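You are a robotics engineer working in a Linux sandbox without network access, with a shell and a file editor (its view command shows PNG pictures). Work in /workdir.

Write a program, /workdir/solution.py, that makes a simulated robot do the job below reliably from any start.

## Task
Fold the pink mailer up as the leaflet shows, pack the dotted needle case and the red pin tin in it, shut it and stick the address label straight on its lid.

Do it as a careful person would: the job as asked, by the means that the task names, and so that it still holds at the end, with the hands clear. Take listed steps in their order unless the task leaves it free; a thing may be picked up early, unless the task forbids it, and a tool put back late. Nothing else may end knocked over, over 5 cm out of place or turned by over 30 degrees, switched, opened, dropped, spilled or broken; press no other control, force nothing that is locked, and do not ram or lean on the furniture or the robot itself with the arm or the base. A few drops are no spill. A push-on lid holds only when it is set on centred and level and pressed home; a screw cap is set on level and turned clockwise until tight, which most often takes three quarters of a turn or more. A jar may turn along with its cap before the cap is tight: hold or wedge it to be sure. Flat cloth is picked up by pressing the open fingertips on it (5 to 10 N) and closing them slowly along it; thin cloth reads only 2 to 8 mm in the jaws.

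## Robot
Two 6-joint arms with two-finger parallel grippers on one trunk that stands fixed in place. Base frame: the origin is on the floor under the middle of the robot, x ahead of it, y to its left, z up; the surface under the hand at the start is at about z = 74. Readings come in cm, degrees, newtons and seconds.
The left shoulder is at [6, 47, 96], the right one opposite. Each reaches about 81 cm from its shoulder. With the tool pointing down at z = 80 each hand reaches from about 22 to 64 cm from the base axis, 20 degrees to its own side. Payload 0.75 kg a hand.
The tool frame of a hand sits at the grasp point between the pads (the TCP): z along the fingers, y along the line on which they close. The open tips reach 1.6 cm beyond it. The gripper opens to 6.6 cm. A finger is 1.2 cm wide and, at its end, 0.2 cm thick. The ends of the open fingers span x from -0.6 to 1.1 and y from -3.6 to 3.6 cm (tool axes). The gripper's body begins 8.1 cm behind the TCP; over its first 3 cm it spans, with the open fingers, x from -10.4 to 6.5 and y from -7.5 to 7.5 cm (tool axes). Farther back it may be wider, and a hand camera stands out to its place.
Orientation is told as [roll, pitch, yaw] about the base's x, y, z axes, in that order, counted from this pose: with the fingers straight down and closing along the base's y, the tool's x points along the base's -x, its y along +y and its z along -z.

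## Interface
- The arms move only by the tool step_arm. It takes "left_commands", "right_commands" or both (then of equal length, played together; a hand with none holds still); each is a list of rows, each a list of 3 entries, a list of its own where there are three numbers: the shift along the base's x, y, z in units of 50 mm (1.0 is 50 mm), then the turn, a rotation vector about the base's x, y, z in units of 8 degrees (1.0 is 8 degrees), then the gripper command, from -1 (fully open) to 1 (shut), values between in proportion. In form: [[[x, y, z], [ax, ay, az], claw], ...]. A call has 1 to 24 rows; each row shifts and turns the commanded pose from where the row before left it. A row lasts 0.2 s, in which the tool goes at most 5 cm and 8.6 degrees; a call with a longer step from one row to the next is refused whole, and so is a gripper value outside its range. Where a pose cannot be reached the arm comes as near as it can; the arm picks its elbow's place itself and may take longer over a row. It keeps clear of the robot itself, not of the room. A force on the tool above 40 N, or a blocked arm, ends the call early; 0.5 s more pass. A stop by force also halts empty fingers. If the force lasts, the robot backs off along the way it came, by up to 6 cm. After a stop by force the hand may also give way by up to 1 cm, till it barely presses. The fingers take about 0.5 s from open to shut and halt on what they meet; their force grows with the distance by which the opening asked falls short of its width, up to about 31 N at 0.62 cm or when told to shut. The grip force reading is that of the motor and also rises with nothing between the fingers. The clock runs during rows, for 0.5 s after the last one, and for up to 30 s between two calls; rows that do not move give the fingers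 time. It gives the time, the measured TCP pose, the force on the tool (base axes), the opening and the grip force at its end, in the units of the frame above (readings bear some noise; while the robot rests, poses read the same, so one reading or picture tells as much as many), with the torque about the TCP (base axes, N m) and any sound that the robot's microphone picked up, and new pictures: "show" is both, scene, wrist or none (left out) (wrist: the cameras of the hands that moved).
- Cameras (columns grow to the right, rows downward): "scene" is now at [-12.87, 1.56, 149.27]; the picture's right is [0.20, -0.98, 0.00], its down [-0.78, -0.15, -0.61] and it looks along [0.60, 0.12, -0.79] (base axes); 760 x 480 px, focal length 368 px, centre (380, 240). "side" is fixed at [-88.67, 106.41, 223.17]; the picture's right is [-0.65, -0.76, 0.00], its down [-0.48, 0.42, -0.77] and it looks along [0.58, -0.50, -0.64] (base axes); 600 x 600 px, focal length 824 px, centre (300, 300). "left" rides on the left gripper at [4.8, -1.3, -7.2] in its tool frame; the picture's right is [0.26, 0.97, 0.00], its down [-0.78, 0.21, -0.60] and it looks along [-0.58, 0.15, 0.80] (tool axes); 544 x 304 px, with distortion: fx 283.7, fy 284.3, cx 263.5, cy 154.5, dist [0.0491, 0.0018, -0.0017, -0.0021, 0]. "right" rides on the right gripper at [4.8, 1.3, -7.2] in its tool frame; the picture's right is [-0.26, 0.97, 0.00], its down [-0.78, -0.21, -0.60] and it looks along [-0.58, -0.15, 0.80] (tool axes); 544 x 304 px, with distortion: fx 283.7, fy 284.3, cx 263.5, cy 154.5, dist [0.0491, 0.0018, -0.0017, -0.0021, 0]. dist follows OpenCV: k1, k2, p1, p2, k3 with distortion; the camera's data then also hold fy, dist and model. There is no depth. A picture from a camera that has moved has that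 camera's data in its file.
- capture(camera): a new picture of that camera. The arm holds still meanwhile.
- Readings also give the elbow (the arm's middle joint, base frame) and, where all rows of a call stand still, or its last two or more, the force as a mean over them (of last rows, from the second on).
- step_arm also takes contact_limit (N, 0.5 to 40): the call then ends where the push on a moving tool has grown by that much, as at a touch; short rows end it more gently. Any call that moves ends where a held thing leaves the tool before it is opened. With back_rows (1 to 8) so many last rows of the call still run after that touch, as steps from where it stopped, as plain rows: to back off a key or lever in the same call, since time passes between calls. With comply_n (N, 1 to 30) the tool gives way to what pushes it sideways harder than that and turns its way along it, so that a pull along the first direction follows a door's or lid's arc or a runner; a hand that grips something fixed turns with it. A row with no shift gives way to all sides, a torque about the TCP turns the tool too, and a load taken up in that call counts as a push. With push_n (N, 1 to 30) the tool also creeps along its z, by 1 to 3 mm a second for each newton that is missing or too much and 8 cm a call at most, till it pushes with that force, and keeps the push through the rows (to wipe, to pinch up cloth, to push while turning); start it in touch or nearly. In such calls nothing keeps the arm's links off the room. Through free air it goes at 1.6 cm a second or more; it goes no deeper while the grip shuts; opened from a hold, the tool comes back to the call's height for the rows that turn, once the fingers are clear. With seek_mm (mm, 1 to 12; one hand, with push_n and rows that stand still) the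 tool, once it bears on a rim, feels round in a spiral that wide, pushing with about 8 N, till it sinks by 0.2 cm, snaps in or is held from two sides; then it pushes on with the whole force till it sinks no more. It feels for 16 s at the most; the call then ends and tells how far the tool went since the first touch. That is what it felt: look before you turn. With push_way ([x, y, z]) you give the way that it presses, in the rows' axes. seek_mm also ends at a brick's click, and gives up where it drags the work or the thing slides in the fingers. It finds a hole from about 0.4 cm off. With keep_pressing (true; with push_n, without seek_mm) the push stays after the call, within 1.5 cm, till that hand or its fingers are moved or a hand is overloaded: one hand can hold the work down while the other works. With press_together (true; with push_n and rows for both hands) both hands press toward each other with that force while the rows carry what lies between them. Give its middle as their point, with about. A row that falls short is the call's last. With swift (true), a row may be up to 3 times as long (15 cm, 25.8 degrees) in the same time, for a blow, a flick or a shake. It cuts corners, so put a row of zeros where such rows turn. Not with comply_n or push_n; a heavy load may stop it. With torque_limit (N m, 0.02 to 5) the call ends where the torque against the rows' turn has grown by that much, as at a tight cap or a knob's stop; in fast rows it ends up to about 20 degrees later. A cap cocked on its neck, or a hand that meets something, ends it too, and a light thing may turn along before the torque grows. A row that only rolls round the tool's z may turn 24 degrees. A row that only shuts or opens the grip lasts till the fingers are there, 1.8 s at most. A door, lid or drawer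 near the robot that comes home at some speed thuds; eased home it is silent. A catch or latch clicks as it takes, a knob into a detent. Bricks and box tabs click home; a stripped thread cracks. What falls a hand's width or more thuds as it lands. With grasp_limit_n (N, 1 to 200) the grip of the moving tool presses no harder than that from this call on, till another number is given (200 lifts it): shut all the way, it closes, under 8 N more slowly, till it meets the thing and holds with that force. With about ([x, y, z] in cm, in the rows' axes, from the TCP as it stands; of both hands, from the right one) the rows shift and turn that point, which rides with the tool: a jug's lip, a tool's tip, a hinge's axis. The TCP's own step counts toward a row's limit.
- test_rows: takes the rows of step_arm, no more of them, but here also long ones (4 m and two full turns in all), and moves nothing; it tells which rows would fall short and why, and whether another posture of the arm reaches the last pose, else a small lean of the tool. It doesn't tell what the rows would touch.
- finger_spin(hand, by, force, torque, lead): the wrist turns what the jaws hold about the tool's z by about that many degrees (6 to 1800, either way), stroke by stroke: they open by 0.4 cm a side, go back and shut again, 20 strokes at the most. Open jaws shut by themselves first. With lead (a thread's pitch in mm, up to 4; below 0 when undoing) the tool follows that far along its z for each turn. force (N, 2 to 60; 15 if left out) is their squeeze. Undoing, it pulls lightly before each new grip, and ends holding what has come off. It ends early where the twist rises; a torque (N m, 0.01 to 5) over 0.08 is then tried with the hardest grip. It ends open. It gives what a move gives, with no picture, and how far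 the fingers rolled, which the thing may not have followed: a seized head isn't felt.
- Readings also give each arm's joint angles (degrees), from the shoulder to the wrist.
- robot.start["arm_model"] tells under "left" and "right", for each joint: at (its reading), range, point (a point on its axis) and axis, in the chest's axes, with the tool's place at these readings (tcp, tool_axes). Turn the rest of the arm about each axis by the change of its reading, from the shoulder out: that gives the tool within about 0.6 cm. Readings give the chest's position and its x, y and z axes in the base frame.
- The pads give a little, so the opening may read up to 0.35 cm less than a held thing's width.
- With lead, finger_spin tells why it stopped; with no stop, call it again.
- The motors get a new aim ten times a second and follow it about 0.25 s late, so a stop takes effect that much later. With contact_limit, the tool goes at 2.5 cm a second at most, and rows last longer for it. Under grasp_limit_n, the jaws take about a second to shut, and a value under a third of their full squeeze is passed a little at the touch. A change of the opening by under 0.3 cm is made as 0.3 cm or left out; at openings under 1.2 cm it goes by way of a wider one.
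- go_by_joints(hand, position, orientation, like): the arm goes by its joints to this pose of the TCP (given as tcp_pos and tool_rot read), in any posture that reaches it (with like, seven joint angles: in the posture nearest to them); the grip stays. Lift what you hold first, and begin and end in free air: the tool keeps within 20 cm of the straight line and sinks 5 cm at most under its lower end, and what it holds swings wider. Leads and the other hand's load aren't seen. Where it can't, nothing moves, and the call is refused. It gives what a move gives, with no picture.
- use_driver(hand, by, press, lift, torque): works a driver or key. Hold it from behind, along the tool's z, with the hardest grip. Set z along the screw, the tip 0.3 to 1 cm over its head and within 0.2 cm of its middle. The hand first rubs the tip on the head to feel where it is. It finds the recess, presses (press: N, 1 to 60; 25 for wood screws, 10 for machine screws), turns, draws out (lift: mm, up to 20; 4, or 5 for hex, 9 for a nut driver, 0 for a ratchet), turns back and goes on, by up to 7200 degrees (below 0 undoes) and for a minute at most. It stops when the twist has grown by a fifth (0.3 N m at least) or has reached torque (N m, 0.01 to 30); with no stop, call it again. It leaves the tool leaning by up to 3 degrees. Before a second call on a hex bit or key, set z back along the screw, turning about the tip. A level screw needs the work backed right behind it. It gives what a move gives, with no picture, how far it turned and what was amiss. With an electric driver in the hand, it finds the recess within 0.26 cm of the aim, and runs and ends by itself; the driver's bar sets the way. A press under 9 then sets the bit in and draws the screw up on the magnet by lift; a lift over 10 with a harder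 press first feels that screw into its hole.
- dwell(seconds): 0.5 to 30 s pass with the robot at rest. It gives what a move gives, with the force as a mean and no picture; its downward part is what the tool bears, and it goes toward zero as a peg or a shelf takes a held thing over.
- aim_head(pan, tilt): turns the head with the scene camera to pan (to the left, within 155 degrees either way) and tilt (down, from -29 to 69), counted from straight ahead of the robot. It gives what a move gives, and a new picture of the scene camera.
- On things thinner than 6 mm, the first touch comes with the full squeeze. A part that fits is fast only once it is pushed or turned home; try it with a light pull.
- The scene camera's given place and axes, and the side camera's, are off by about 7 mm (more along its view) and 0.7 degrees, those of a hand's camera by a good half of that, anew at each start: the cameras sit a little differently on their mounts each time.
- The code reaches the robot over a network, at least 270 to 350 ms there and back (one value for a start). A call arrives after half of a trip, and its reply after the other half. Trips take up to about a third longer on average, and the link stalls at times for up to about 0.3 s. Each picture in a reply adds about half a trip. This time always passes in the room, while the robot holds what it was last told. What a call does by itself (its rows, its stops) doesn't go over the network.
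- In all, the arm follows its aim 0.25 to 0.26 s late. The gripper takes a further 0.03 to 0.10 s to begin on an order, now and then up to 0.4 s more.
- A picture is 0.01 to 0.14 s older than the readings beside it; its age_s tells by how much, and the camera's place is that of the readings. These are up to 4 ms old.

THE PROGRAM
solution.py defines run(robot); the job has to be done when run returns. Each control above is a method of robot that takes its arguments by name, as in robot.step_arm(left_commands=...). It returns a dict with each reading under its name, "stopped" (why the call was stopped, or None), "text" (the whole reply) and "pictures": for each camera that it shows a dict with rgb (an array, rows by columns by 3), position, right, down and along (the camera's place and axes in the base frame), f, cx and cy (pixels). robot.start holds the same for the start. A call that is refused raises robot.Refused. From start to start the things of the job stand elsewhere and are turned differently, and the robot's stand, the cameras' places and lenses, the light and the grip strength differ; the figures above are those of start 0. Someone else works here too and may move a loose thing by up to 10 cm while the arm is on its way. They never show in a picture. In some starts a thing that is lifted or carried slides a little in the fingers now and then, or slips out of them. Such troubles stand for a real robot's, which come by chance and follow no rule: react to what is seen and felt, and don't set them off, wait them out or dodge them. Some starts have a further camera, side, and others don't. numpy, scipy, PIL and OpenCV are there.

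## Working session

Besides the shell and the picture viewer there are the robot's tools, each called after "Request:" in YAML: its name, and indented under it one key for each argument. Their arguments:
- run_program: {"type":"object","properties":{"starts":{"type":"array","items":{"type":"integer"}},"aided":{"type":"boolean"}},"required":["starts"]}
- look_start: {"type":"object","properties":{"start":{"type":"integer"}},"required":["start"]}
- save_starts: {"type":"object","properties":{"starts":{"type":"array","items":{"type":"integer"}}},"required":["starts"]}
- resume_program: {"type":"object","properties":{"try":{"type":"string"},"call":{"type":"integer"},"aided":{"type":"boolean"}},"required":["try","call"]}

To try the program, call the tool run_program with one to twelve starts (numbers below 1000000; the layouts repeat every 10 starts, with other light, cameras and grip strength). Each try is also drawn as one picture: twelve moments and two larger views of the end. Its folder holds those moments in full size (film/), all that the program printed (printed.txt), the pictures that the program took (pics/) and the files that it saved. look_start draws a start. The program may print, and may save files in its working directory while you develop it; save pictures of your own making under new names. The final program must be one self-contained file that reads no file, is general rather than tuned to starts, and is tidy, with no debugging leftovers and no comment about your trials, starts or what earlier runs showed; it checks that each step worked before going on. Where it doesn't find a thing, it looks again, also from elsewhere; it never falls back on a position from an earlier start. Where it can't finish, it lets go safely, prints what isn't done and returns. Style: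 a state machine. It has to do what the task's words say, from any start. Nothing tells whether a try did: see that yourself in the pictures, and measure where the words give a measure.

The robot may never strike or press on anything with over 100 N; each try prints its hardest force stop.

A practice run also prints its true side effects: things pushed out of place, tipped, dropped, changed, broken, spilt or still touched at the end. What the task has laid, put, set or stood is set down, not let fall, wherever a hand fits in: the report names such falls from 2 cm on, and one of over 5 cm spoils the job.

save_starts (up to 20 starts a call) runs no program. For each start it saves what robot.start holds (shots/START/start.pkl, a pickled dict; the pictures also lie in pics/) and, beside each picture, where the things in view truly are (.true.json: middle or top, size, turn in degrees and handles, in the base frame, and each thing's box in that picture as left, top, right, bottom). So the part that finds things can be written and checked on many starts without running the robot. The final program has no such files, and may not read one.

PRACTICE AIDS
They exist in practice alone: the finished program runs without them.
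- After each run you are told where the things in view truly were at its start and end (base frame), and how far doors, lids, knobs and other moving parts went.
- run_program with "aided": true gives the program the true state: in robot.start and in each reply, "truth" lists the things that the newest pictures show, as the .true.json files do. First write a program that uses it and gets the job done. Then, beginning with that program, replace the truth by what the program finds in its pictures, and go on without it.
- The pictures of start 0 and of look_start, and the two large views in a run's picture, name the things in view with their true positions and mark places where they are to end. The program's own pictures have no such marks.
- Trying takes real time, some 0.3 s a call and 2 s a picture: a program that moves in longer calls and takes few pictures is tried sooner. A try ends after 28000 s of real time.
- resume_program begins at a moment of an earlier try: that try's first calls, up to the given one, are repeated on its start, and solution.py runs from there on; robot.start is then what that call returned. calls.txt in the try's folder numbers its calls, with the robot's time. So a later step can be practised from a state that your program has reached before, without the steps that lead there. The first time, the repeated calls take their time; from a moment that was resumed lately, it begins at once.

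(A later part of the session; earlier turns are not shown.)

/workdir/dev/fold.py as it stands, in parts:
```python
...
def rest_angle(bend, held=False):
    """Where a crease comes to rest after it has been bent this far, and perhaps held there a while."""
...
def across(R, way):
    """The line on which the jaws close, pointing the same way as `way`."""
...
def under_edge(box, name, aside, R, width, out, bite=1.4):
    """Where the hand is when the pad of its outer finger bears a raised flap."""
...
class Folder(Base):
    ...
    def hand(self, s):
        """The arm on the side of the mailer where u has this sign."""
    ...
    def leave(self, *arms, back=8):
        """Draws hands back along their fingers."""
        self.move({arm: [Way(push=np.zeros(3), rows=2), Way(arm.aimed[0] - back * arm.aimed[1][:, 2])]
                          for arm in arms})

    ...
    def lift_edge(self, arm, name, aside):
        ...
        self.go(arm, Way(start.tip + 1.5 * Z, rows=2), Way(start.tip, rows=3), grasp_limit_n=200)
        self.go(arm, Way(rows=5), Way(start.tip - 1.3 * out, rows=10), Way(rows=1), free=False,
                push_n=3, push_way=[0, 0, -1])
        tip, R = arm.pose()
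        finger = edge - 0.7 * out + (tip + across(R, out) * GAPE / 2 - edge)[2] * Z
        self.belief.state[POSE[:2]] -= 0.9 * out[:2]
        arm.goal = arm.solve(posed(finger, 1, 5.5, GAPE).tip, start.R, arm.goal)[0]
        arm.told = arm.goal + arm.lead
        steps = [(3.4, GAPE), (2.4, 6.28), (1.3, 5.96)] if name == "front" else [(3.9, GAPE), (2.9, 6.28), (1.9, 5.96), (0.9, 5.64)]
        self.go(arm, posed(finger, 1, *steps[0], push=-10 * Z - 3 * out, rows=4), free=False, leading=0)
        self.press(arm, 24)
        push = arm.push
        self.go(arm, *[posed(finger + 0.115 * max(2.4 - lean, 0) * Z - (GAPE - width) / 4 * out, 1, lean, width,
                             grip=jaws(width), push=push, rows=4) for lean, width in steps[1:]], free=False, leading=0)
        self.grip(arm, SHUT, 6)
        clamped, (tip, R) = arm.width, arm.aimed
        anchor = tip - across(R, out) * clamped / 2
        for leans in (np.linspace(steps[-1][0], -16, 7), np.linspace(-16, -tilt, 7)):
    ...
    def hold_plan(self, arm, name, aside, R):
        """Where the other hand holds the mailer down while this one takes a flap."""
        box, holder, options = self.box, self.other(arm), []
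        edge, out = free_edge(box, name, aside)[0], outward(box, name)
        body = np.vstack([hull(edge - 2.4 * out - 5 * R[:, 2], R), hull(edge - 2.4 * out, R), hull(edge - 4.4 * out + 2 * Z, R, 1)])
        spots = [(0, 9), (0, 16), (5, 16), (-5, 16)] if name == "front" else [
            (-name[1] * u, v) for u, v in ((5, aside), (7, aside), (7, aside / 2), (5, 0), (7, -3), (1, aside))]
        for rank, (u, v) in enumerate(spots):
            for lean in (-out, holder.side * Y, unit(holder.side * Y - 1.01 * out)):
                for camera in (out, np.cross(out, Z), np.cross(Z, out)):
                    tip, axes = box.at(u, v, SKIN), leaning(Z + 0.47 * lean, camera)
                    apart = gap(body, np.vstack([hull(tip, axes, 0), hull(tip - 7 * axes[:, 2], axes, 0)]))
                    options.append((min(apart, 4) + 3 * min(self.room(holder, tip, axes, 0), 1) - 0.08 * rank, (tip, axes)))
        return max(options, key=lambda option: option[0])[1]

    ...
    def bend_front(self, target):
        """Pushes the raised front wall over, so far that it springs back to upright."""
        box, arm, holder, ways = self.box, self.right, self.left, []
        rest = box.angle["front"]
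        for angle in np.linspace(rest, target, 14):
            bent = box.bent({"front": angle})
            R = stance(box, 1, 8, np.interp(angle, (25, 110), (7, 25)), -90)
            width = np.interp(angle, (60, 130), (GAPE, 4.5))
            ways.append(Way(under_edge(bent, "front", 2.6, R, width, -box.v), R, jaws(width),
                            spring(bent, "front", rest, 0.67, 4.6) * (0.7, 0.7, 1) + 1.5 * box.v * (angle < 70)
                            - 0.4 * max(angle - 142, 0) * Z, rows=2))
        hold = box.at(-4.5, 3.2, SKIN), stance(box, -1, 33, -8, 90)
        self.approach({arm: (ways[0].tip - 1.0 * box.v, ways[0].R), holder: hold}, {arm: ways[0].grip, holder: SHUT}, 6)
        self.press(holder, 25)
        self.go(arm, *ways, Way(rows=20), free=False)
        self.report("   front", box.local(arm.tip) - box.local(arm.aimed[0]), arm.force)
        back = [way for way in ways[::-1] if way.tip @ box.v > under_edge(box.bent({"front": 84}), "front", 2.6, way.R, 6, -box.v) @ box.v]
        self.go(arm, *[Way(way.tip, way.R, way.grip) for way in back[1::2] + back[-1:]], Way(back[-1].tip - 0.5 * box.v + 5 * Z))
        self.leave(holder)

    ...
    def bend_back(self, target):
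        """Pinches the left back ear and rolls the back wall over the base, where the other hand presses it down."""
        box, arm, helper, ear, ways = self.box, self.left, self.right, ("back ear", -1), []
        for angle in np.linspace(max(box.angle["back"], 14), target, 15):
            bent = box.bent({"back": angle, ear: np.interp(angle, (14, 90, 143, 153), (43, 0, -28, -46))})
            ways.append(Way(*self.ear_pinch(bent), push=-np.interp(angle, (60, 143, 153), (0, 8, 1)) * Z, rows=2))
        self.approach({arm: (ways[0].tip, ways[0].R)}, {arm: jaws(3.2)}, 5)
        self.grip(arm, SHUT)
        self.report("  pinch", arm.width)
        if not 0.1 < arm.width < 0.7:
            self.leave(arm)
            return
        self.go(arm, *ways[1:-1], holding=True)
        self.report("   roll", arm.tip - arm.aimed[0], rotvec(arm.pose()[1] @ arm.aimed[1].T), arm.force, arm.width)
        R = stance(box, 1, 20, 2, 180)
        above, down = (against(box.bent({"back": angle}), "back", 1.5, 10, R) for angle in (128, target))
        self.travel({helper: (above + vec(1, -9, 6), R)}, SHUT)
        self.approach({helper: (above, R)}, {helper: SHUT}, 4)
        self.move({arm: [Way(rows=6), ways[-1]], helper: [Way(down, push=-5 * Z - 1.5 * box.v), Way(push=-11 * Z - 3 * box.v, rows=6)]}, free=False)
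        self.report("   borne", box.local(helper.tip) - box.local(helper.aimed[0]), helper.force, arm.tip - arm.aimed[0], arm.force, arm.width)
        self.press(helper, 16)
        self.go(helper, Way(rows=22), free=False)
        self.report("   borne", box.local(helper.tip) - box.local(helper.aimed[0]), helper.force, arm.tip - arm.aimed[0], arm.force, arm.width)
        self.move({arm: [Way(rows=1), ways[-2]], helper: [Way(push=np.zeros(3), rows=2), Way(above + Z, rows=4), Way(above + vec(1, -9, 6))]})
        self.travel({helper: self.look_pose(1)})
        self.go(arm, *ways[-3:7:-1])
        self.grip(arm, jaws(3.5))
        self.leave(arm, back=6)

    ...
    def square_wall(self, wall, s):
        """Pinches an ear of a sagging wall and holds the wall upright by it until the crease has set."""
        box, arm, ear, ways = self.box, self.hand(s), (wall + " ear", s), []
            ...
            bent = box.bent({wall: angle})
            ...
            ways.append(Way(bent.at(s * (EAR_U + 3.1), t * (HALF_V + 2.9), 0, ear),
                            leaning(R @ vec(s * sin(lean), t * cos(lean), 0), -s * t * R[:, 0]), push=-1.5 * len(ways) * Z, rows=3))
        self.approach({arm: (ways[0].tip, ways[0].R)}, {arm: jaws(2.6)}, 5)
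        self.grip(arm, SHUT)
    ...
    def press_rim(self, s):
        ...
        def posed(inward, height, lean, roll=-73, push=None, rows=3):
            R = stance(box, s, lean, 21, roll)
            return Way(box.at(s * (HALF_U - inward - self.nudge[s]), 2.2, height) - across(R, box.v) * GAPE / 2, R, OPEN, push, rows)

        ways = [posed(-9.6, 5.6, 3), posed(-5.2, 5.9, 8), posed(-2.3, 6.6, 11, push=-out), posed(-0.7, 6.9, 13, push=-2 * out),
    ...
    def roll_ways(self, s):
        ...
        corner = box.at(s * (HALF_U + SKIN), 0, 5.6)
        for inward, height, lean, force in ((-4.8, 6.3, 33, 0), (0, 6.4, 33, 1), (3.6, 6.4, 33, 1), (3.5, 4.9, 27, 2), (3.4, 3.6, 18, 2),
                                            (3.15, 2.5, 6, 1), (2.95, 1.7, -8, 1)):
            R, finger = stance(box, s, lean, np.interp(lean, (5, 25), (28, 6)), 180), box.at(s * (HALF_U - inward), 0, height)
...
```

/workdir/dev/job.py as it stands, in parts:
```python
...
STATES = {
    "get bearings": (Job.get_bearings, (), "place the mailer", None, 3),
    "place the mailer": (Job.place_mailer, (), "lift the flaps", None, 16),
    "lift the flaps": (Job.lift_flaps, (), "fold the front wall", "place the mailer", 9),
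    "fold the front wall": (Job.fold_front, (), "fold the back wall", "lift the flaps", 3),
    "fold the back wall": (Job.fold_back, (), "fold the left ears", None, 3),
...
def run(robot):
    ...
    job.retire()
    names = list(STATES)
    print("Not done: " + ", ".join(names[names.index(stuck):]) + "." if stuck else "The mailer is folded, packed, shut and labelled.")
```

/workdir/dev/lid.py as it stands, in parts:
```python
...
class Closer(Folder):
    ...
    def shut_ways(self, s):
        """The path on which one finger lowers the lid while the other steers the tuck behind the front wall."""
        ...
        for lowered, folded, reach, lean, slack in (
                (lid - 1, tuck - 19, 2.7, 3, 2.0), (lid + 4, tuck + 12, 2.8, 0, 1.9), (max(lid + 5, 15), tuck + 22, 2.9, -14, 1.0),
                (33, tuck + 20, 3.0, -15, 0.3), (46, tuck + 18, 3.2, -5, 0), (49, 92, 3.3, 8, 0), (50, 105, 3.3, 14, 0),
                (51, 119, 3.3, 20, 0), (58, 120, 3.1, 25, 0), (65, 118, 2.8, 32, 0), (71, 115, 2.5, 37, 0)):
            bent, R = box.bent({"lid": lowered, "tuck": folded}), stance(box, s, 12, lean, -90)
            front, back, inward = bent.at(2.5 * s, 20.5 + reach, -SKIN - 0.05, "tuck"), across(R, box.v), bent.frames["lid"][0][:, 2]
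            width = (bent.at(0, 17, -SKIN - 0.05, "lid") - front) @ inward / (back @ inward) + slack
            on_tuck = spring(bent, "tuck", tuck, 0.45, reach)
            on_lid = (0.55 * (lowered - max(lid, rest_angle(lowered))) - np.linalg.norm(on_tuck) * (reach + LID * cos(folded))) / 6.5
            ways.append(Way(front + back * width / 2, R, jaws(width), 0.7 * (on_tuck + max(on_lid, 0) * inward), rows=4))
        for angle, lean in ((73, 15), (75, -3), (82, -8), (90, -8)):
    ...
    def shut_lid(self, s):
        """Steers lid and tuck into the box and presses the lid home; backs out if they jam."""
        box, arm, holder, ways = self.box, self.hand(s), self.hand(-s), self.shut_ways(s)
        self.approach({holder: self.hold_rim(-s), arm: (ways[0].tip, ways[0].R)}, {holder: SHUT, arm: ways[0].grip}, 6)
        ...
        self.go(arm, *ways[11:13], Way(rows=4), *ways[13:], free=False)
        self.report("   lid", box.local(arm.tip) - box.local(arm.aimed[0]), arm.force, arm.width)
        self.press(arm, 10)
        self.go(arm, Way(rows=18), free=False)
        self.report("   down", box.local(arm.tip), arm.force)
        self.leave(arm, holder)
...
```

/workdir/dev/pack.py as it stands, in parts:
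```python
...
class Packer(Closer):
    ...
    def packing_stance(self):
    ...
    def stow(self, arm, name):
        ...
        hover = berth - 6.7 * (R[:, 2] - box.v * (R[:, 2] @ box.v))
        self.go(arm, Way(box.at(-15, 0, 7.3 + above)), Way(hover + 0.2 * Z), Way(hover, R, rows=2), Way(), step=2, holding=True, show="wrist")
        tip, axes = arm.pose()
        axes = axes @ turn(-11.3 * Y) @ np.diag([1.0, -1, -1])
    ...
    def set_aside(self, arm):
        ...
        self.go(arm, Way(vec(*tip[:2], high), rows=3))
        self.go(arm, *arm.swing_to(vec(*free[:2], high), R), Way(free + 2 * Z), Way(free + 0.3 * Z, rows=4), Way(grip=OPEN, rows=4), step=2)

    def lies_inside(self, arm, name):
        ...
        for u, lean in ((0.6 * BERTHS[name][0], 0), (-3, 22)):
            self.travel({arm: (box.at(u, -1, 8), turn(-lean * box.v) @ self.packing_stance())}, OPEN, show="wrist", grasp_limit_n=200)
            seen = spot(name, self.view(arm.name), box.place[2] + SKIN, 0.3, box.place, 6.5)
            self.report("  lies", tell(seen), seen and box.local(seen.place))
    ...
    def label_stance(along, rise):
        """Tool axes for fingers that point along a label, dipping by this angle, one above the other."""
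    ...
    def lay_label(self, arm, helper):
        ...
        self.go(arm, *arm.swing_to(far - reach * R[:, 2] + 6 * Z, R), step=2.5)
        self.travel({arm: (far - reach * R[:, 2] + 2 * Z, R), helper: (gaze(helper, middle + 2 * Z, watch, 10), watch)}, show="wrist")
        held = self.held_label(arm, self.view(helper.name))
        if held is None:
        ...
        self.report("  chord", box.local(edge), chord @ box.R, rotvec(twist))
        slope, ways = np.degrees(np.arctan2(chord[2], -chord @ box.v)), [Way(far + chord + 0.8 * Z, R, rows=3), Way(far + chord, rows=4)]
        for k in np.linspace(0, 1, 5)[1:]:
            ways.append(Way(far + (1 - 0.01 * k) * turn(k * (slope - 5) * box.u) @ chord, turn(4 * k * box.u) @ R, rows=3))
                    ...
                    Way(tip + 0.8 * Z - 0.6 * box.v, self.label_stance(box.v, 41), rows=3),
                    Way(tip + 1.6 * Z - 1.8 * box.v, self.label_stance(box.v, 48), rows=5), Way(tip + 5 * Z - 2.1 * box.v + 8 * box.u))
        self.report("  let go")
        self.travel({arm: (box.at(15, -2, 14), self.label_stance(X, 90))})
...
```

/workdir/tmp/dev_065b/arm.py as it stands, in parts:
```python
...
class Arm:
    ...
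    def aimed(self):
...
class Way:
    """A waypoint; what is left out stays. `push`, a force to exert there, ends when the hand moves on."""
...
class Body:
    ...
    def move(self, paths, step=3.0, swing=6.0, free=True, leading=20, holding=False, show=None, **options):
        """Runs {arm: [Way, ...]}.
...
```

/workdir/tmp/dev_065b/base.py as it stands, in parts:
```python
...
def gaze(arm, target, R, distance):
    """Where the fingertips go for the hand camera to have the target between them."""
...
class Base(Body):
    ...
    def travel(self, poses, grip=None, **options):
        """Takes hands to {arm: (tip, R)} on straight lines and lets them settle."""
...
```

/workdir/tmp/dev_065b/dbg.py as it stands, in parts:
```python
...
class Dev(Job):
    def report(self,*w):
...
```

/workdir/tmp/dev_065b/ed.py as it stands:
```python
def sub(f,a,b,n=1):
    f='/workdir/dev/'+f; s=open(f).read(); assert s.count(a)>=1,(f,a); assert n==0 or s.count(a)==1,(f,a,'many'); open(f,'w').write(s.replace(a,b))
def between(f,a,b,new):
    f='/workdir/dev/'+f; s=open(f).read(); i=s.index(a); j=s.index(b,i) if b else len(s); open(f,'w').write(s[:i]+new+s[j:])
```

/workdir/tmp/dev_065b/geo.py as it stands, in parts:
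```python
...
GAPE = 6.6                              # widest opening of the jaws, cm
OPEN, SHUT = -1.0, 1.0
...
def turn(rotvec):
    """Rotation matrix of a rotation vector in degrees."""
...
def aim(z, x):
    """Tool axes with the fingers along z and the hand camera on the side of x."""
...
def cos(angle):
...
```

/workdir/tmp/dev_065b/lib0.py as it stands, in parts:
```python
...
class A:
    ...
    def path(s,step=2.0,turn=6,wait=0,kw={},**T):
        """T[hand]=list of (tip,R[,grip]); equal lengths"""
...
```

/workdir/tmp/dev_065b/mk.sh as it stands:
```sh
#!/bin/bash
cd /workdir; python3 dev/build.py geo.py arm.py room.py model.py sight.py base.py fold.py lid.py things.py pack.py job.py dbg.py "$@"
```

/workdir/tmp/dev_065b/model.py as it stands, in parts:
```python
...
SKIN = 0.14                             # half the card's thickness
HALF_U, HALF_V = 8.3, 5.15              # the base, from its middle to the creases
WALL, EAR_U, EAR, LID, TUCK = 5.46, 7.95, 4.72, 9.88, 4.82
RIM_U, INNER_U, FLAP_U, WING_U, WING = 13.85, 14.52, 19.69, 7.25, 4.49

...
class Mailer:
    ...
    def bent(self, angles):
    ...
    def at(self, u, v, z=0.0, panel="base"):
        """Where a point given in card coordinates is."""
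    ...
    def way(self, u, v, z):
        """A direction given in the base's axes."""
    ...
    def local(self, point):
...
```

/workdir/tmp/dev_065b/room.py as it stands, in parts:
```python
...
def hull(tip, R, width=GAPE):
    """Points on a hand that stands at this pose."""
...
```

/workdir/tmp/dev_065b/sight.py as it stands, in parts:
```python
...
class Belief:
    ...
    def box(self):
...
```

```bash
cd /workdir; cat > tmp/e_clean.py <<'E'
import sys; sys.path.insert(0,'/workdir/dev')
from ed import sub,between
sub('fold.py','''        steps = [(3.4, GAPE), (2.4, 6.28), (1.3, 5.96)] if name == "front" else [(3.9, GAPE), (2.9, 6.28), (1.9, 5.96), (0.9, 5.64)]
''','''        steps = list(zip((3.4, 2.4, 1.3) if name == "front" else (3.9, 2.9, 1.9, 0.9), (GAPE, 6.28, 5.96, 5.64)))
''')
sub('fold.py','''hull(edge - 2.4 * out, R), hull(edge - 4.4 * out + 2 * Z, R, 1)])''','''hull(edge - 2.4 * out, R),
                          hull(edge - 4.4 * out + 2 * Z, R, 1)])''')
sub('fold.py','''        back = [way for way in ways[::-1] if way.tip @ box.v > under_edge(box.bent({"front": 84}), "front", 2.6, way.R, 6, -box.v) @ box.v]
''','''        upright = box.bent({"front": 84})
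        back = [way for way in ways[::-1] if (way.tip - under_edge(upright, "front", 2.6, way.R, 6, -box.v)) @ box.v > 0]
''')
sub('fold.py','''        self.move({arm: [Way(rows=6), ways[-1]], helper: [Way(down,''','''        self.move({arm: [Way(rows=6), ways[-1]],
                   helper: [Way(down,''')
sub('fold.py','''        self.move({arm: [Way(rows=1), ways[-2]], helper: [Way(push''','''        self.move({arm: [Way(rows=1), ways[-2]],
                   helper: [Way(push''')
sub('fold.py','''-s * t * R[:, 0]), push=-1.5 * len(ways) * Z, rows=3))''','''-s * t * R[:, 0]),
                            push=-1.5 * len(ways) * Z, rows=3))''')
sub('fold.py','''            return Way(box.at(s * (HALF_U - inward - self.nudge[s]), 2.2, height) - across(R, box.v) * GAPE / 2, R, OPEN, push, rows)
''','''            finger = box.at(s * (HALF_U - inward - self.nudge[s]), 2.2, height)
            return Way(finger - across(R, box.v) * GAPE / 2, R, OPEN, push, rows)
''')
sub('fold.py','''(3.5, 4.9, 27, 2), (3.4, 3.6, 18, 2),
                                            (3.15''','''(3.5, 4.9, 27, 2),
                                            (3.4, 3.6, 18, 2), (3.15''')
sub('fold.py','''        self.move({arm: [Way(push=np.zeros(3), rows=2), Way(arm.aimed[0] - back * arm.aimed[1][:, 2])]
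                          for arm in arms})''','''        self.move({arm: [Way(push=np.zeros(3), rows=2), Way(arm.aimed[0] - back * arm.aimed[1][:, 2])] for arm in arms})''')
sub('lid.py','''                (lid - 1, tuck - 19, 2.7, 3, 2.0), (lid + 4, tuck + 12, 2.8, 0, 1.9), (max(lid + 5, 15), tuck + 22, 2.9, -14, 1.0),
                (33, tuck + 20, 3.0, -15, 0.3), (46, tuck + 18, 3.2, -5, 0), (49, 92, 3.3, 8, 0), (50, 105, 3.3, 14, 0),
                (51, 119, 3.3, 20, 0), (58, 120, 3.1, 25, 0), (65, 118, 2.8, 32, 0), (71, 115, 2.5, 37, 0)):''','''                (lid - 1, tuck - 19, 2.7, 3, 2.0), (lid + 4, tuck + 12, 2.8, 0, 1.9),
                (max(lid + 5, 15), tuck + 22, 2.9, -14, 1.0), (33, tuck + 20, 3.0, -15, 0.3), (46, tuck + 18, 3.2, -5, 0),
                (49, 92, 3.3, 8, 0), (50, 105, 3.3, 14, 0), (51, 119, 3.3, 20, 0),
                (58, 120, 3.1, 25, 0), (65, 118, 2.8, 32, 0), (71, 115, 2.5, 37, 0)):''')
sub('lid.py','''            front, back, inward = bent.at(2.5 * s, 20.5 + reach, -SKIN - 0.05, "tuck"), across(R, box.v), bent.frames["lid"][0][:, 2]
''','''            front = bent.at(2.5 * s, 20.5 + reach, -SKIN - 0.05, "tuck")
            back, inward = across(R, box.v), bent.frames["lid"][0][:, 2]
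''')
sub('lid.py','''            on_lid = (0.55 * (lowered - max(lid, rest_angle(lowered))) - np.linalg.norm(on_tuck) * (reach + LID * cos(folded))) / 6.5
''','''            torque = 0.55 * (lowered - max(lid, rest_angle(lowered)))
            on_lid = (torque - np.linalg.norm(on_tuck) * (reach + LID * cos(folded))) / 6.5
''')
sub('lid.py','''        box, arm, holder, ways = self.box, self.hand(s), self.hand(-s), self.shut_ways(s)''','''        arm, holder, ways = self.hand(s), self.hand(-s), self.shut_ways(s)''')
sub('lid.py','''self.report("   lid", box.local(arm.tip) - box.local(arm.aimed[0]), arm.force, arm.width)''','''self.report("   lid", self.box.local(arm.tip) - self.box.local(arm.aimed[0]), arm.force, arm.width)''')
sub('lid.py','''self.report("   down", box.local(arm.tip), arm.force)''','''self.report("   down", self.box.local(arm.tip), arm.force)''')
sub('pack.py','''Way(hover, R, rows=2), Way(), step=2, holding=True, show="wrist")''','''Way(hover, R, rows=2), Way(),
                step=2, holding=True, show="wrist")''')
sub('pack.py','''Way(free + 0.3 * Z, rows=4), Way(grip=OPEN, rows=4), step=2)''','''Way(free + 0.3 * Z, rows=4),
                Way(grip=OPEN, rows=4), step=2)''')
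sub('pack.py','''            self.travel({arm: (box.at(u, -1, 8), turn(-lean * box.v) @ self.packing_stance())}, OPEN, show="wrist", grasp_limit_n=200)
''','''            R = turn(-lean * box.v) @ self.packing_stance()
            self.travel({arm: (box.at(u, -1, 8), R)}, OPEN, show="wrist", grasp_limit_n=200)
''')
sub('pack.py','''R), helper: (gaze(helper, middle + 2 * Z, watch, 10), watch)}, show="wrist")''','''R),
                     helper: (gaze(helper, middle + 2 * Z, watch, 10), watch)}, show="wrist")''')
sub('pack.py','''        slope, ways = np.degrees(np.arctan2(chord[2], -chord @ box.v)), [Way(far + chord + 0.8 * Z, R, rows=3), Way(far + chord, rows=4)]
''','''        slope = np.degrees(np.arctan2(chord[2], -chord @ box.v))
        ways = [Way(far + chord + 0.8 * Z, R, rows=3), Way(far + chord, rows=4)]
''')
sub('pack.py','''self.label_stance(box.v, 48), rows=5), Way(tip + 5 * Z''','''self.label_stance(box.v, 48), rows=5),
                    Way(tip + 5 * Z''')
sub('job.py','''    names = list(STATES)
    print("Not done: " + ", ".join(names[names.index(stuck):]) + "." if stuck else "The mailer is folded, packed, shut and labelled.")''','''    if stuck:
        names = list(STATES)
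        print("Not done: " + ", ".join(names[names.index(stuck):]) + ".")
    else:
        print("The mailer is folded, packed, shut and labelled.")''')
sub('model.py','WALL, EAR_U, EAR, LID, TUCK = 5.46, 7.95, 4.72, 9.88, 4.82','EAR_U, LID = 7.95, 9.88')
sub('model.py','RIM_U, INNER_U, FLAP_U, WING_U, WING = 13.85, 14.52, 19.69, 7.25, 4.49','RIM_U, INNER_U, FLAP_U, WING_U = 13.85, 14.52, 19.69, 7.25')
E
python3 tmp/e_clean.py; sed -n 1,14p dev/model.py; sed -n 40,54p dev/geo.py; grep -n "least_squares(misses" -B2 -A3 dev/things.py; cat dev/dbg.py
```

```text
# ------------------------------------------------------------------ mailer
# Card coordinates, cm: u along the base's long side, v towards the lid.

SKIN = 0.14                             # half the card's thickness
HALF_U, HALF_V = 8.3, 5.15              # the base, from its middle to the creases
EAR_U, LID = 7.95, 9.88
RIM_U, INNER_U, FLAP_U, WING_U = 13.85, 14.52, 19.69, 7.25


def blank_panels():
    """name: (parent, a point of the crease, the way out from it, outline)."""
    def whole(half):
        return half + [(-u, v) for u, v in half[::-1]]

def from_rpy(rpy):
    return turn(Z * rpy[2]) @ turn(Y * rpy[1]) @ turn(X * rpy[0]) @ DOWN


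def to_rpy(R):
    M = R @ DOWN.T
    return np.degrees([np.arctan2(M[2, 1], M[2, 2]), -np.arcsin(M[2, 0]), np.arctan2(M[1, 0], M[0, 0])])


def aim(z, x):
    """Tool axes with the fingers along z and the hand camera on the side of x."""
    z = unit(z)
    x = unit(x - z * (x @ z))
    return np.column_stack([x, np.cross(z, x), z])
71-            return np.r_[((pixels @ COMPASS.T).max(0) - reach.max(0) - pose[4])[free], (pose[2] - level) / doubt, 2 * pose[4] - 1]
72-
73:        best = min((least_squares(misses, (*middle, level, yaw + twist, 0.5), loss="soft_l1", bounds=([-np.inf] * 4 + [-1], [np.inf] * 4 + [2]))
74-                    for twist in (0, 90)), key=lambda fit: fit.cost)
75-        self.place, self.yaw = best.x[:3], (best.x[3] + 90) % 180 - 90
76-        self.misfit = np.abs(best.fun).mean() * np.linalg.norm(self.place - view.place) / view.focal[0]
ARM_MODEL={'left': {'at': [42.39, 14.3, 0.0, 82.33, 0.0, 84.36, 42.16], 'range': [[-175.0, 175.0], [-104.0, 70.0], [0.0, 0.0], [2.0, 178.0], [-175.0, 175.0], [-105.0, 126.0], [-175.0, 175.0]], 'point': [[6.0, 47.0, -4.8], [6.0, 47.0, 0.0], [6.0, 47.0, 0.0], [15.73, 38.11, 27.6], [30.41, 24.72, 25.29], [37.74, 18.02, 24.14], [37.61, 18.15, 13.66]], 'axis': [[0.0, 0.0, -1.0], [0.6742, 0.7386, 0.0], [0.0, 0.0, 0.0], [0.6742, 0.7386, 0.0], [-0.7336, 0.6697, 0.1155], [0.6742, 0.7386, 0.0], [0.0128, -0.0117, 0.9999]], 'slides': [False, False, False, False, False, False, False], 'tcp': [37.49, 18.26, 4.16], 'tool_axes': [[-0.9999, 0.0032, 0.0121], [0.0033, 0.9999, 0.0116], [-0.012, 0.0117, -0.9999]]}, 'right': {'at': [51.75, 15.18, 0.0, 77.61, 0.17, 88.13, 51.47], 'range': [[-175.0, 175.0], [-104.0, 70.0], [0.0, 0.0], [2.0, 178.0], [-175.0, 175.0], [-105.0, 126.0], [-175.0, 175.0]], 'point': [[6.0, -47.0, -4.81], [6.0,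 -47.0, 0.0], [6.0, -47.0, 0.0], [14.42, -36.32, 27.39], [26.79, -20.63, 26.42], [32.97, -12.79, 25.93], [32.84, -12.9, 15.46]], 'axis': [[0.0, 0.0, 1.0], [-0.7853, 0.6191, 0.0], [0.0, 0.0, 0.0], [-0.7853, 0.6191, 0.0], [0.6184, 0.7844, -0.0487], [-0.7852, 0.6192, 0.003], [-0.0123, -0.0108, -0.9999]], 'slides': [False, False, False, False, False, False, False], 'tcp': [32.73, -13.0, 5.96], 'tool_axes': [[-0.9999, -0.0038, 0.0116], [-0.004, 0.9999, -0.0107], [-0.0115, -0.0108, -0.9999]]}}
import time,pickle
np.set_printoptions(precision=2,suppress=True,linewidth=200)
LOG=[];T={}
KNOWN={'t','taken','chest position','chest axes','head pan, tilt'}|{h+'_'+k for h in HANDS for k in ['tcp_pos','tool_rot','force','wrist_torque','gripper_width','gripper_force','joint angles','elbow']}
class Spy:
    def __init__(s,r): s.r=r; s.start=dict(r.start); print('model' if 'arm_model' in s.start else 'nomodel',end=' '); s.start.setdefault('arm_model',ARM_MODEL); s.Refused=r.Refused; s.log('start',r.start,{})
    def log(s,n,r,k):
        T['now']=set()
        for t in r.get('truth') or []: T[t['name']]=t; T['now'].add(t['name'])
        LOG.append({a:(v if a!='pictures' else {c:{a:b for a,b in p.items() if a!='rgb'} for c,p in v.items()}) for a,v in r.items()}); LOG[-1].update(real=time.time(),call=n,args=k)
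        for l in r['text'].split('\n'):
            if l.split(':')[0] in KNOWN or any(w in l for w in('joints allow','mean force','still pressing','changed by as much','stops so far')): continue
            print('   !',len(LOG)-1,l[:200])
        return r
    def __getattr__(s,n): return lambda **k:s.log(n,getattr(s.r,n)(**k),k)
def tstate():
    if 'pink mailer' not in T: return ''
    m=T['pink mailer']; ab=lambda n:''.join(w[0] for w in n.split()[2:]).upper()
    return f"M{m['centre']}{m['yaw']:.0f}/{m['tilt']} "+' '.join(f"{ab(n)}={T[n]['now']:.0f}" for n in sorted(T['now']) if 'now' in T[n] and abs(T[n]['now'])>1.5)
WATCH=[]
def watch():
    t=T.get(WATCH[0]); m=T.get('pink mailer')
    if not t or not m: return ''
    c,u,v=tframe(); d=vec(*t['centre'])-c
    return f"{'' if WATCH[0] in T['now'] else 'old '}{t['centre']} uvz{vec(d@u,d@v,d[2])} yaw{t['yaw']-m['yaw']:.0f}/{t['tilt']} M{m['centre']}{m['yaw']:.0f}"
def tframe():
    m=T['pink mailer']; c=vec(*m['centre']); c[2]=74.9; y=m['yaw']
    return c,vec(cos(y),sin(y),0),vec(-sin(y),cos(y),0)
def run(robot):
    import sys,traceback
    old=sys.stdout; sys.stdout=open('out.txt','w'); t0=time.time()
    try: main(Spy(robot))
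    except Exception as e: print('EXC',repr(e),[(f.name,f.lineno) for f in traceback.extract_tb(e.__traceback__)[1:]])
    finally:
        print('real',round(time.time()-t0)); sys.stdout.close(); sys.stdout=old
        pickle.dump(LOG,open('log.pkl','wb'))
class Dev(Job):
    def report(self,*w):
        if w[0]=='##':
            WATCH[:]=[v for k,v in (('needle','dotted needle case'),('pin tin','red pin tin'),('label','address label')) if k in w[1]]
            print('##',w[1],'n',len(LOG)-1+OFFSET[0],'t',round(self.reply['t'])); return
        print(*w, '|',tstate() if not WATCH or w[0]=='look' else watch()) if T else print(*w)
        if w[0]=='look':
            b=self.box; print('     n',len(LOG)-1+OFFSET[0],'t',round(self.reply['t']),b.place,round(b.yaw,1),{short(n):round(a) for n,a in b.angle.items() if abs(a)>2})
    def checkpoint(self,state,stopped):
        if not stopped and state: save(self,state)
def main(robot):
    j=Dev(robot); state=restore(j) or 'get bearings'
    if 'tweak' in globals(): state=tweak(j,state) or state
    stuck=j.work(state); j.retire(); print('END',stuck,{k:v for k,v in j.visits.items() if v>1},round(j.reply['t']))
dry_main=main
def short(n): return n if isinstance(n,str) else 'LR'[n[1]>0]+''.join(w[0] for w in n[0].split())
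OFFSET=[0]
def save(j,stage):
    if 'DRY' in globals(): return
    last=max(i for i,r in enumerate(LOG) if r['call']!='capture')
    extra={k:v for k,v in vars(j).items() if k not in('robot','left','right','arms','reply','belief','things','views')}; extra['things']=[dict(vars(t)) for t in j.things]
    pickle.dump(dict(t=j.reply['t'],tip=j.reply['left_tcp_pos'],stage=stage,call=last+OFFSET[0],state=j.belief.state,cover=j.belief.cover,arms=[dict(vars(a)) for a in j.arms],extra=extra),open(f'ck_{last+OFFSET[0]:03}_{stage.replace(" ","_")}.pkl','wb'))
def restore(j):
    import base64,zlib
    if 'DRY' in globals() or j.reply['t']<1: return None
    c=min(pickle.loads(zlib.decompress(base64.b64decode(CK))),key=lambda c:abs(c['t']-j.reply['t'])+np.abs(np.subtract(c['tip'],j.reply['left_tcp_pos'])).sum())
    j.belief.state,j.belief.cover=c['state'],c['cover']; vars(j).update(c['extra']); OFFSET[0]=c['call']
    for k,v in enumerate(j.things): j.things[k]=object.__new__(Thing); vars(j.things[k]).update(v)
    j.visits={**dict.fromkeys(STATES,0),**j.visits}
    for a,v in zip(j.arms,c['arms']): vars(a).update(v)
    print('restored',c['stage'],c['call'],c['t'],j.reply['t']); return c['stage']
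```

```bash
cd /workdir; cat > tmp/e_clean2.py <<'E'
import sys; sys.path.insert(0,'/workdir/dev')
from ed import sub,between
between('geo.py','def to_rpy','def aim(','')
sub('things.py','''        best = min((least_squares(misses, (*middle, level, yaw + twist, 0.5), loss="soft_l1", bounds=([-np.inf] * 4 + [-1], [np.inf] * 4 + [2]))
''','''        bounds = [-np.inf] * 4 + [-1], [np.inf] * 4 + [2]
        best = min((least_squares(misses, (*middle, level, yaw + twist, 0.5), loss="soft_l1", bounds=bounds)
''')
E
python3 tmp/e_clean2.py; python3 dev/final.py; cp solution.py tmp/final_a.py; grep -n "checkpoint\|report" solution.py; dev/mk.sh; dev/da.sh 5 9; cat dev/base.py dev/arm.py
```

```text
2168 lines; longest 130 ; over 130: []
== 5
   place (array([36.8,  1.6, 75. ]), -90) right right ('inner', 1)
   place (array([36.8,  1.6, 75. ]), -90) left left ('back ear', -1)
   END None {'place the mailer': 2} 987
     back wall bend_back l tin -0.1 1259 d405@6
== 9
   place (array([37.5,  4. , 75. ]), -90) left left ('back ear', -1)
   END None {} 947

# --------------------------------------------------------------------- job

class Lost(Exception):
    """The mailer cannot be made out from anywhere."""


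def leaning(up, x):
    """Tool axes for a hand that stands along `up` from its fingertips."""
    return aim(-np.asarray(up, float), x)


def gaze(arm, target, R, distance):
    """Where the fingertips go for the hand camera to have the target between them."""
    return target - distance * R @ vec(-0.45, 0.13 * arm.side, 0.88)


class Base(Body):
    def __init__(self, robot):
        super().__init__(robot)
        self.belief = Belief()
        self.blocks = [(vec(-30, -70, 70), vec(18, 70, 83.3))]
        self.things, self.views = [], []

    @property
    def box(self):
        return self.belief.box

    def adopt(self, belief):
        self.belief = belief
        for arm in self.arms:
            arm.offset = belief.state[JOINT[arm.name]].copy()

    def report(self, *words):
        pass

    def view(self, name):
        """The newest picture of a camera, taken now if the last move gave none."""
        picture = self.reply.get("pictures", {}).get(name)
        if picture is None:
            picture = self.robot.capture(camera=name)["pictures"][name]
        view = View(name, picture, {arm.name: arm for arm in self.arms}.get(name))
        view.correct(self.belief.state)
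        return view

    def rest_pose(self, arm):
        return vec(27, 38 * arm.side, 97), leaning(Z, -X)

    def travel(self, poses, grip=None, **options):
        """Takes hands to {arm: (tip, R)} on straight lines and lets them settle."""
        paths = {arm: arm.swing_to(*pose) + [Way(rows=1)] for arm, pose in poses.items()}
        for ways in paths.values():
            ways[0].grip = grip
        self.move(paths, step=4.5, swing=8, **options)

    @property
    def level(self):
        """The height of the board."""
        return self.box.place[2] - SKIN

    def survey_pose(self, pan=0, tilt=52):
        """Draws the hands aside and turns the head to the board."""
        self.travel({arm: self.rest_pose(arm) for arm in self.arms}, OPEN)
        self.note(self.robot.aim_head(pan=pan, tilt=tilt))

    def survey(self, span):
        """Finds the mailer with the head, turned by up to `span` from how it was taken to lie."""
        for pan, tilt in ((0, 52), (12, 58), (-12, 46)):
            self.survey_pose(pan, tilt)
            share = self.belief.search(self.view("scene"), span)
            self.report("head", round(share, 2), self.belief.state[POSE])
            if share > FITS:
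                return True
        return False

    def calibrate(self):
        """Shows the mailer to both hand cameras in several postures, which tells the errors of arms and cameras."""
        place, shares = np.clip(self.box.place, (30, -7, 0), (41, 7, 200)), []
        for lean, x, out in ((vec(0, 0.5, 1), -X, 4), (vec(-0.1, 0.1, 1), Y, 13), (vec(0.1, 0.2, 1), X, 11),
                             (vec(0.35, 0.6, 1), Y, 6), (vec(-0.3, -0.1, 1), -X, 12)):
            poses = {}
            for arm in self.arms:
                mirror = vec(1, arm.side, 1)
                R = leaning(lean * mirror, x * mirror)
                tip = gaze(arm, place + (2, out * arm.side, 0), R, 14)
                poses[arm] = vec(tip[0], arm.side * max(arm.side * tip[1], 12 + arm.side * place[1]), max(tip[2], 86)), R
            self.travel(poses, show="wrist")
            shares.append([self.belief.observe([self.view(arm.name)], reach=60) for arm in self.arms])
            self.adopt(self.belief)
        self.report("calibrate", np.array(shares).T.ravel())
        return (np.array(shares) > FITS).sum(0).min() >= 3

# -------------------------------------------------------------------- arms

JOINTS = [0, 1, 3, 4, 5, 6]                             # the joints that move
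PLAY = vec(0.14, 0.78, 0.43, 0.2, 0.2, 0.16)            # lag by friction, degrees
STIFFNESS = vec(1.2, 4.6, 4.0, 0.8, 1.5, 0.2)           # N m per degree


class Stopped(Exception):
    """The robot broke off a move."""


class Arm:
    """One arm: its kinematics, its last reading and what it has been told.

    Poses are those of the point between the fingertips. The joints truly
    stand at their readings plus `offset`, which the hand camera measures.
    """

    def __init__(self, name, start):
        model, chest = start["arm_model"][name], vec(*start["chest position"])
        self.name = name
        self.side = 1 if name == "left" else -1
        self.zero = np.array(model["at"])[JOINTS]
        self.limits = np.array(model["range"])[JOINTS] + (0.7, -0.7)
        self.limits[2, 0] += 10         # the elbow is never quite stretched
        self.points = np.array(model["point"])[JOINTS] + chest
        self.axes = np.array([unit(a) for a in np.array(model["axis"])[JOINTS]])
        self.home_R = orthonormal(np.array(model["tool_axes"]).T)
        self.home_tip = model["tcp"] + chest + self.home_R @ TIP
        self.offset = np.zeros(6)
        self.read(start)
        self.grip = jaws(self.width)
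        self.goal, self.told, self.lead = self.q.copy(), self.q.copy(), np.zeros(6)
        self.push, self.trust = np.zeros(3), 0.0

    def forward(self, q):
        """Fingertip place, tool axes and Jacobian (per degree) at these angles."""
        R, t, points, axes = np.eye(3), np.zeros(3), [], []
        for point, axis, angle in zip(self.points, self.axes, q - self.zero):
            points.append(R @ point + t)
            axes.append(R @ axis)
            Q = turn(axis * angle)
            t, R = t + R @ (point - Q @ point), R @ Q
        tip, axes = R @ self.home_tip + t, np.array(axes)
        return tip, R @ self.home_R, np.vstack([np.radians(np.cross(axes, tip - points).T), axes.T])

    def inverse(self, tip, R, q):
        """Angles near q for a pose, or for the nearest that can be reached, and by how much they miss it."""
        best, damping, (low, high) = None, 1e-4, self.limits.T
        for _ in range(40):
            at, axes, J = self.forward(q)
            miss = np.r_[tip - at, rotvec(R @ axes.T)]
            if best is None or miss @ miss < best[1] @ best[1] - 1e-5:
                best, damping = (q, miss, J), max(damping / 4, 1e-4)
            else:
                (q, miss, J), damping = best, damping * 10
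            if np.abs(miss).max() < 5e-3 or damping > 1:
                break
            pull = J.T @ miss
            J = J * ~((q <= low) & (pull < 0) | (q >= high) & (pull > 0))
            step = np.linalg.solve(J.T @ J + damping * np.eye(6), J.T @ miss)
            q = np.clip(q + step * min(1, 15 / max(np.abs(step).max(), 1e-9)), low, high)
        return best[0], np.abs(best[1]).max()

    def read(self, reply):
        R = from_rpy(reply[self.name + "_tool_rot"])
        tip = reply[self.name + "_tcp_pos"] + R @ TIP
        self.q = self.inverse(tip, R, np.array(reply[self.name + "_joint angles"])[JOINTS])[0]
        self.force = vec(*reply[self.name + "_force"])
        self.width = reply[self.name + "_gripper_width"]

    def pose(self, q=None):
        return self.forward((self.q if q is None else q) + self.offset)[:2]

    @property
    def tip(self):
        return self.pose()[0]

    @property
    def aimed(self):
        return self.pose(self.goal)

    def solve(self, tip, R, near):
        q, miss = self.inverse(tip, R, near + self.offset)
        return q - self.offset, miss

    def posture(self, tip, R):
        """Angles for a pose with the elbow up and the wrist least twisted, and their miss."""
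        waist = self.side * np.degrees(np.arctan2(self.points[0][1] - tip[1], tip[0] - self.points[0][0]))
        guess = (waist, 35, 80, 0, 70) if R[2, 2] < -0.6 or R[0, 2] < 0.7 else (waist + 20, 20, 130, -100, 55)
        found = [self.solve(tip, R, vec(*guess, roll)) for roll in (-110, 0, 110)]
        return min(found, key=lambda option: option[1] + 1e-4 * np.abs(option[0][3:]).sum() + 0.04 * (option[0][4] < 0))

    def swing_to(self, tip, R):
        """Waypoints on a straight line to a pose, the wrist turning the way that its joints allow."""
        start, q = self.aimed[0], self.posture(tip, R)[0]
        parts = int(np.ceil(np.abs(q - self.goal).max() / 30 + 1e-6))
        return [Way(start + (tip - start) * k / parts, self.pose(self.goal + (q - self.goal) * k / parts)[1])
                for k in range(1, parts + 1)]

    def tcp(self, q):
        tip, R, _ = self.forward(q)
        return tip - R @ TIP, R

    def bracing(self, q, push):
        """Joint offsets with which the tool exerts this force."""
        return np.degrees(self.forward(q)[2][:3].T @ push) / 100 / STIFFNESS

    def stiffness(self):
        """The force, per cm, with which the joints resist a shift of the fingertips."""
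        J = self.forward(self.q)[2][:3]
        return np.linalg.inv(np.degrees(J / STIFFNESS) @ J.T / 100)


class Way:
    """A waypoint; what is left out stays. `push`, a force to exert there, ends when the hand moves on."""

    def __init__(self, tip=None, R=None, grip=None, push=None, rows=1):
        self.tip, self.R, self.grip, self.push, self.rows = tip, R, grip, push, rows


class Body:
    """Plays waypoints on both arms, leading each joint by its friction lag."""

    def __init__(self, robot):
        self.robot = robot
        self.left, self.right = self.arms = [Arm(name, robot.start) for name in HANDS]
        self.reply, self.clicks = robot.start, 0

    def other(self, arm):
        return self.right if arm is self.left else self.left

    def note(self, reply):
        self.reply = reply
        self.clicks += bool(re.search(r"heard:.*click", reply["text"]))
        for arm in self.arms:
            arm.read(reply)
        return reply

    @staticmethod
    def spread(paths, step, swing):
        """Cuts lists of waypoints into rows that run together."""
        rows = {arm: [] for arm in paths}
        last = {arm: (*arm.aimed, arm.grip, arm.push) for arm in paths}
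        longest = max(len(ways) for ways in paths.values())
        for ways in zip(*(ways + [Way()] * (longest - len(ways)) for ways in paths.values())):
            legs, count = {}, 1
            for arm, way in zip(paths, ways):
                tip, R, grip, push = last[arm]
                last[arm] = (tip if way.tip is None else way.tip, R if way.R is None else way.R,
                             grip if way.grip is None else way.grip,
                             push * (way.tip is None) if way.push is None else way.push)
                push = push * (way.tip is None or way.push is not None)
                legs[arm] = tip, last[arm][0] - tip, R, rotvec(last[arm][1] @ R.T), push
                count = max(count, way.rows, np.linalg.norm(legs[arm][1]) / step, np.linalg.norm(legs[arm][3]) / swing)
            count = int(np.ceil(count - 0.01))
            for arm, (tip, shift, R, twist, push) in legs.items():
                rows[arm] += [(tip + shift * k, turn(twist * k) @ R, last[arm][2], push + (last[arm][3] - push) * k)
                              for k in np.arange(1, count + 1) / count]
        return rows

    def move(self, paths, step=3.0, swing=6.0, free=True, leading=20, holding=False, show=None, **options):
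        """Runs {arm: [Way, ...]}.

        Unless a hand is `holding` something, the move goes on when card slides off the fingers.
        """
        plans = {}
        for arm, rows in self.spread(paths, step, swing).items():
            goal, lead, plans[arm] = arm.goal, arm.lead, []
            braced = goal + arm.bracing(goal, arm.push)
            for tip, R, grip, push in rows:
                goal, before = arm.solve(tip, R, goal)[0], braced
                braced = goal + arm.bracing(goal, push)
                lead = np.clip(lead + leading * (braced - before), -PLAY, PLAY)
                plans[arm].append((np.clip(braced + lead, *arm.limits.T), grip, goal, lead, push))
        idle = {arm: (arm.told, arm.grip, arm.goal, arm.lead, arm.push) for arm in self.arms if arm not in plans}
        slips = shortfalls = 0
        while any(plans.values()):
            plans = self.limit_steps(plans)
            pictures = {"show": show} if show and all(len(plan) <= 24 for plan in plans.values()) else {}
            done = self.send({arm: plan[:24] for arm, plan in plans.items()}, {**options, **pictures})
            plans, stop = {arm: plan[done:] for arm, plan in plans.items()}, self.reply["stopped"]
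            shortfalls += "out of reach" in self.reply["text"]
            if shortfalls > 8 or stop and ("held thing" not in stop or holding or slips > 5):
                raise Stopped(stop or "out of reach")
            if stop:
                # The stop has taken the preload off both hands, so the idle one gets it back first.
                slips += 1
                plans = {arm: [(arm.told, arm.grip, arm.goal, arm.lead, arm.push)] * 2 + plan
                         for arm, plan in plans.items() if arm not in idle}
                rows = max(map(len, plans.values()))
                plans.update({arm: [entry] * rows for arm, entry in idle.items() if "push_n" not in options})
        for arm in paths if free else ():
            if not arm.push.any():
                arm.told = arm.told + (1 - arm.trust) * (arm.q - arm.goal)
                arm.trust = 0.6

    @staticmethod
    def limit_steps(plans):
        """Splits rows that the leads have made longer than a row may be."""
        split = {arm: [] for arm in plans}
        for entries in zip(*plans.values()):
            before = {arm: split[arm][-1][0] if split[arm] else arm.told for arm in plans}
            parts = 1
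            for arm, entry in zip(plans, entries):
                (p0, R0), (p1, R1) = arm.tcp(before[arm]), arm.tcp(entry[0])
                parts = max(parts, np.linalg.norm(p1 - p0) / 4.7, np.linalg.norm(rotvec(R1 @ R0.T)) / 8.2)
            parts = int(np.ceil(parts))
            for arm, (told, *rest) in zip(plans, entries):
                split[arm] += [(before[arm] + (told - before[arm]) * k / parts, *rest) for k in range(1, parts + 1)]
        return split

    def send(self, plans, options):
        """Plays up to 24 rows; gives how many of them were finished."""
        commands = {}
        for arm, plan in plans.items():
            poses = [arm.tcp(q) for q in [arm.told] + [entry[0] for entry in plan]]
            commands[arm.name + "_commands"] = [
                [((p1 - p0) / 5).tolist(), (rotvec(R1 @ R0.T) / 8).tolist(), float(entry[1])]
                for (p0, R0), (p1, R1), entry in zip(poses, poses[1:], plan)]
        reply = self.note(self.robot.step_arm(**commands, **options))
        if reply["stopped"]:
            row = int(re.search(r"in row (\d+)|$", reply["stopped"]).group(1) or 1)
        else:
            row = int(re.search(r"out of reach.*?row (\d+)|\Z", reply["text"]).group(1) or 24)
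        for arm, plan in plans.items():
            arm.told, arm.grip, arm.goal, arm.lead, arm.push = plan[min(row, len(plan)) - 1]
            arm.trust *= "push_n" not in options
        for arm in self.arms:
            if reply["stopped"] or arm.name + " hand out of reach" in reply["text"]:
                arm.goal, arm.told, arm.lead, arm.push, arm.trust = arm.q.copy(), arm.q.copy(), np.zeros(6), np.zeros(3), 0.0
        return row - bool(reply["stopped"])

    def grip(self, arm, grip, limit=None):
        """Works the jaws alone and waits for them."""
        options = {} if limit is None else {"grasp_limit_n": limit}
        arm.grip = grip
        self.note(self.robot.step_arm(**{arm.name + "_commands": [[[0, 0, 0], [0, 0, 0], grip]]}, **options))

    def go(self, arm, *ways, **options):
        self.move({arm: list(ways)}, **options)

    def insist(self, arm, *ways):
        """Runs a way out of contact, taking it up again from its second point if the robot breaks it off."""
        try:
            self.go(arm, *ways)
        except Stopped:
            self.go(arm, *ways[1:])
```

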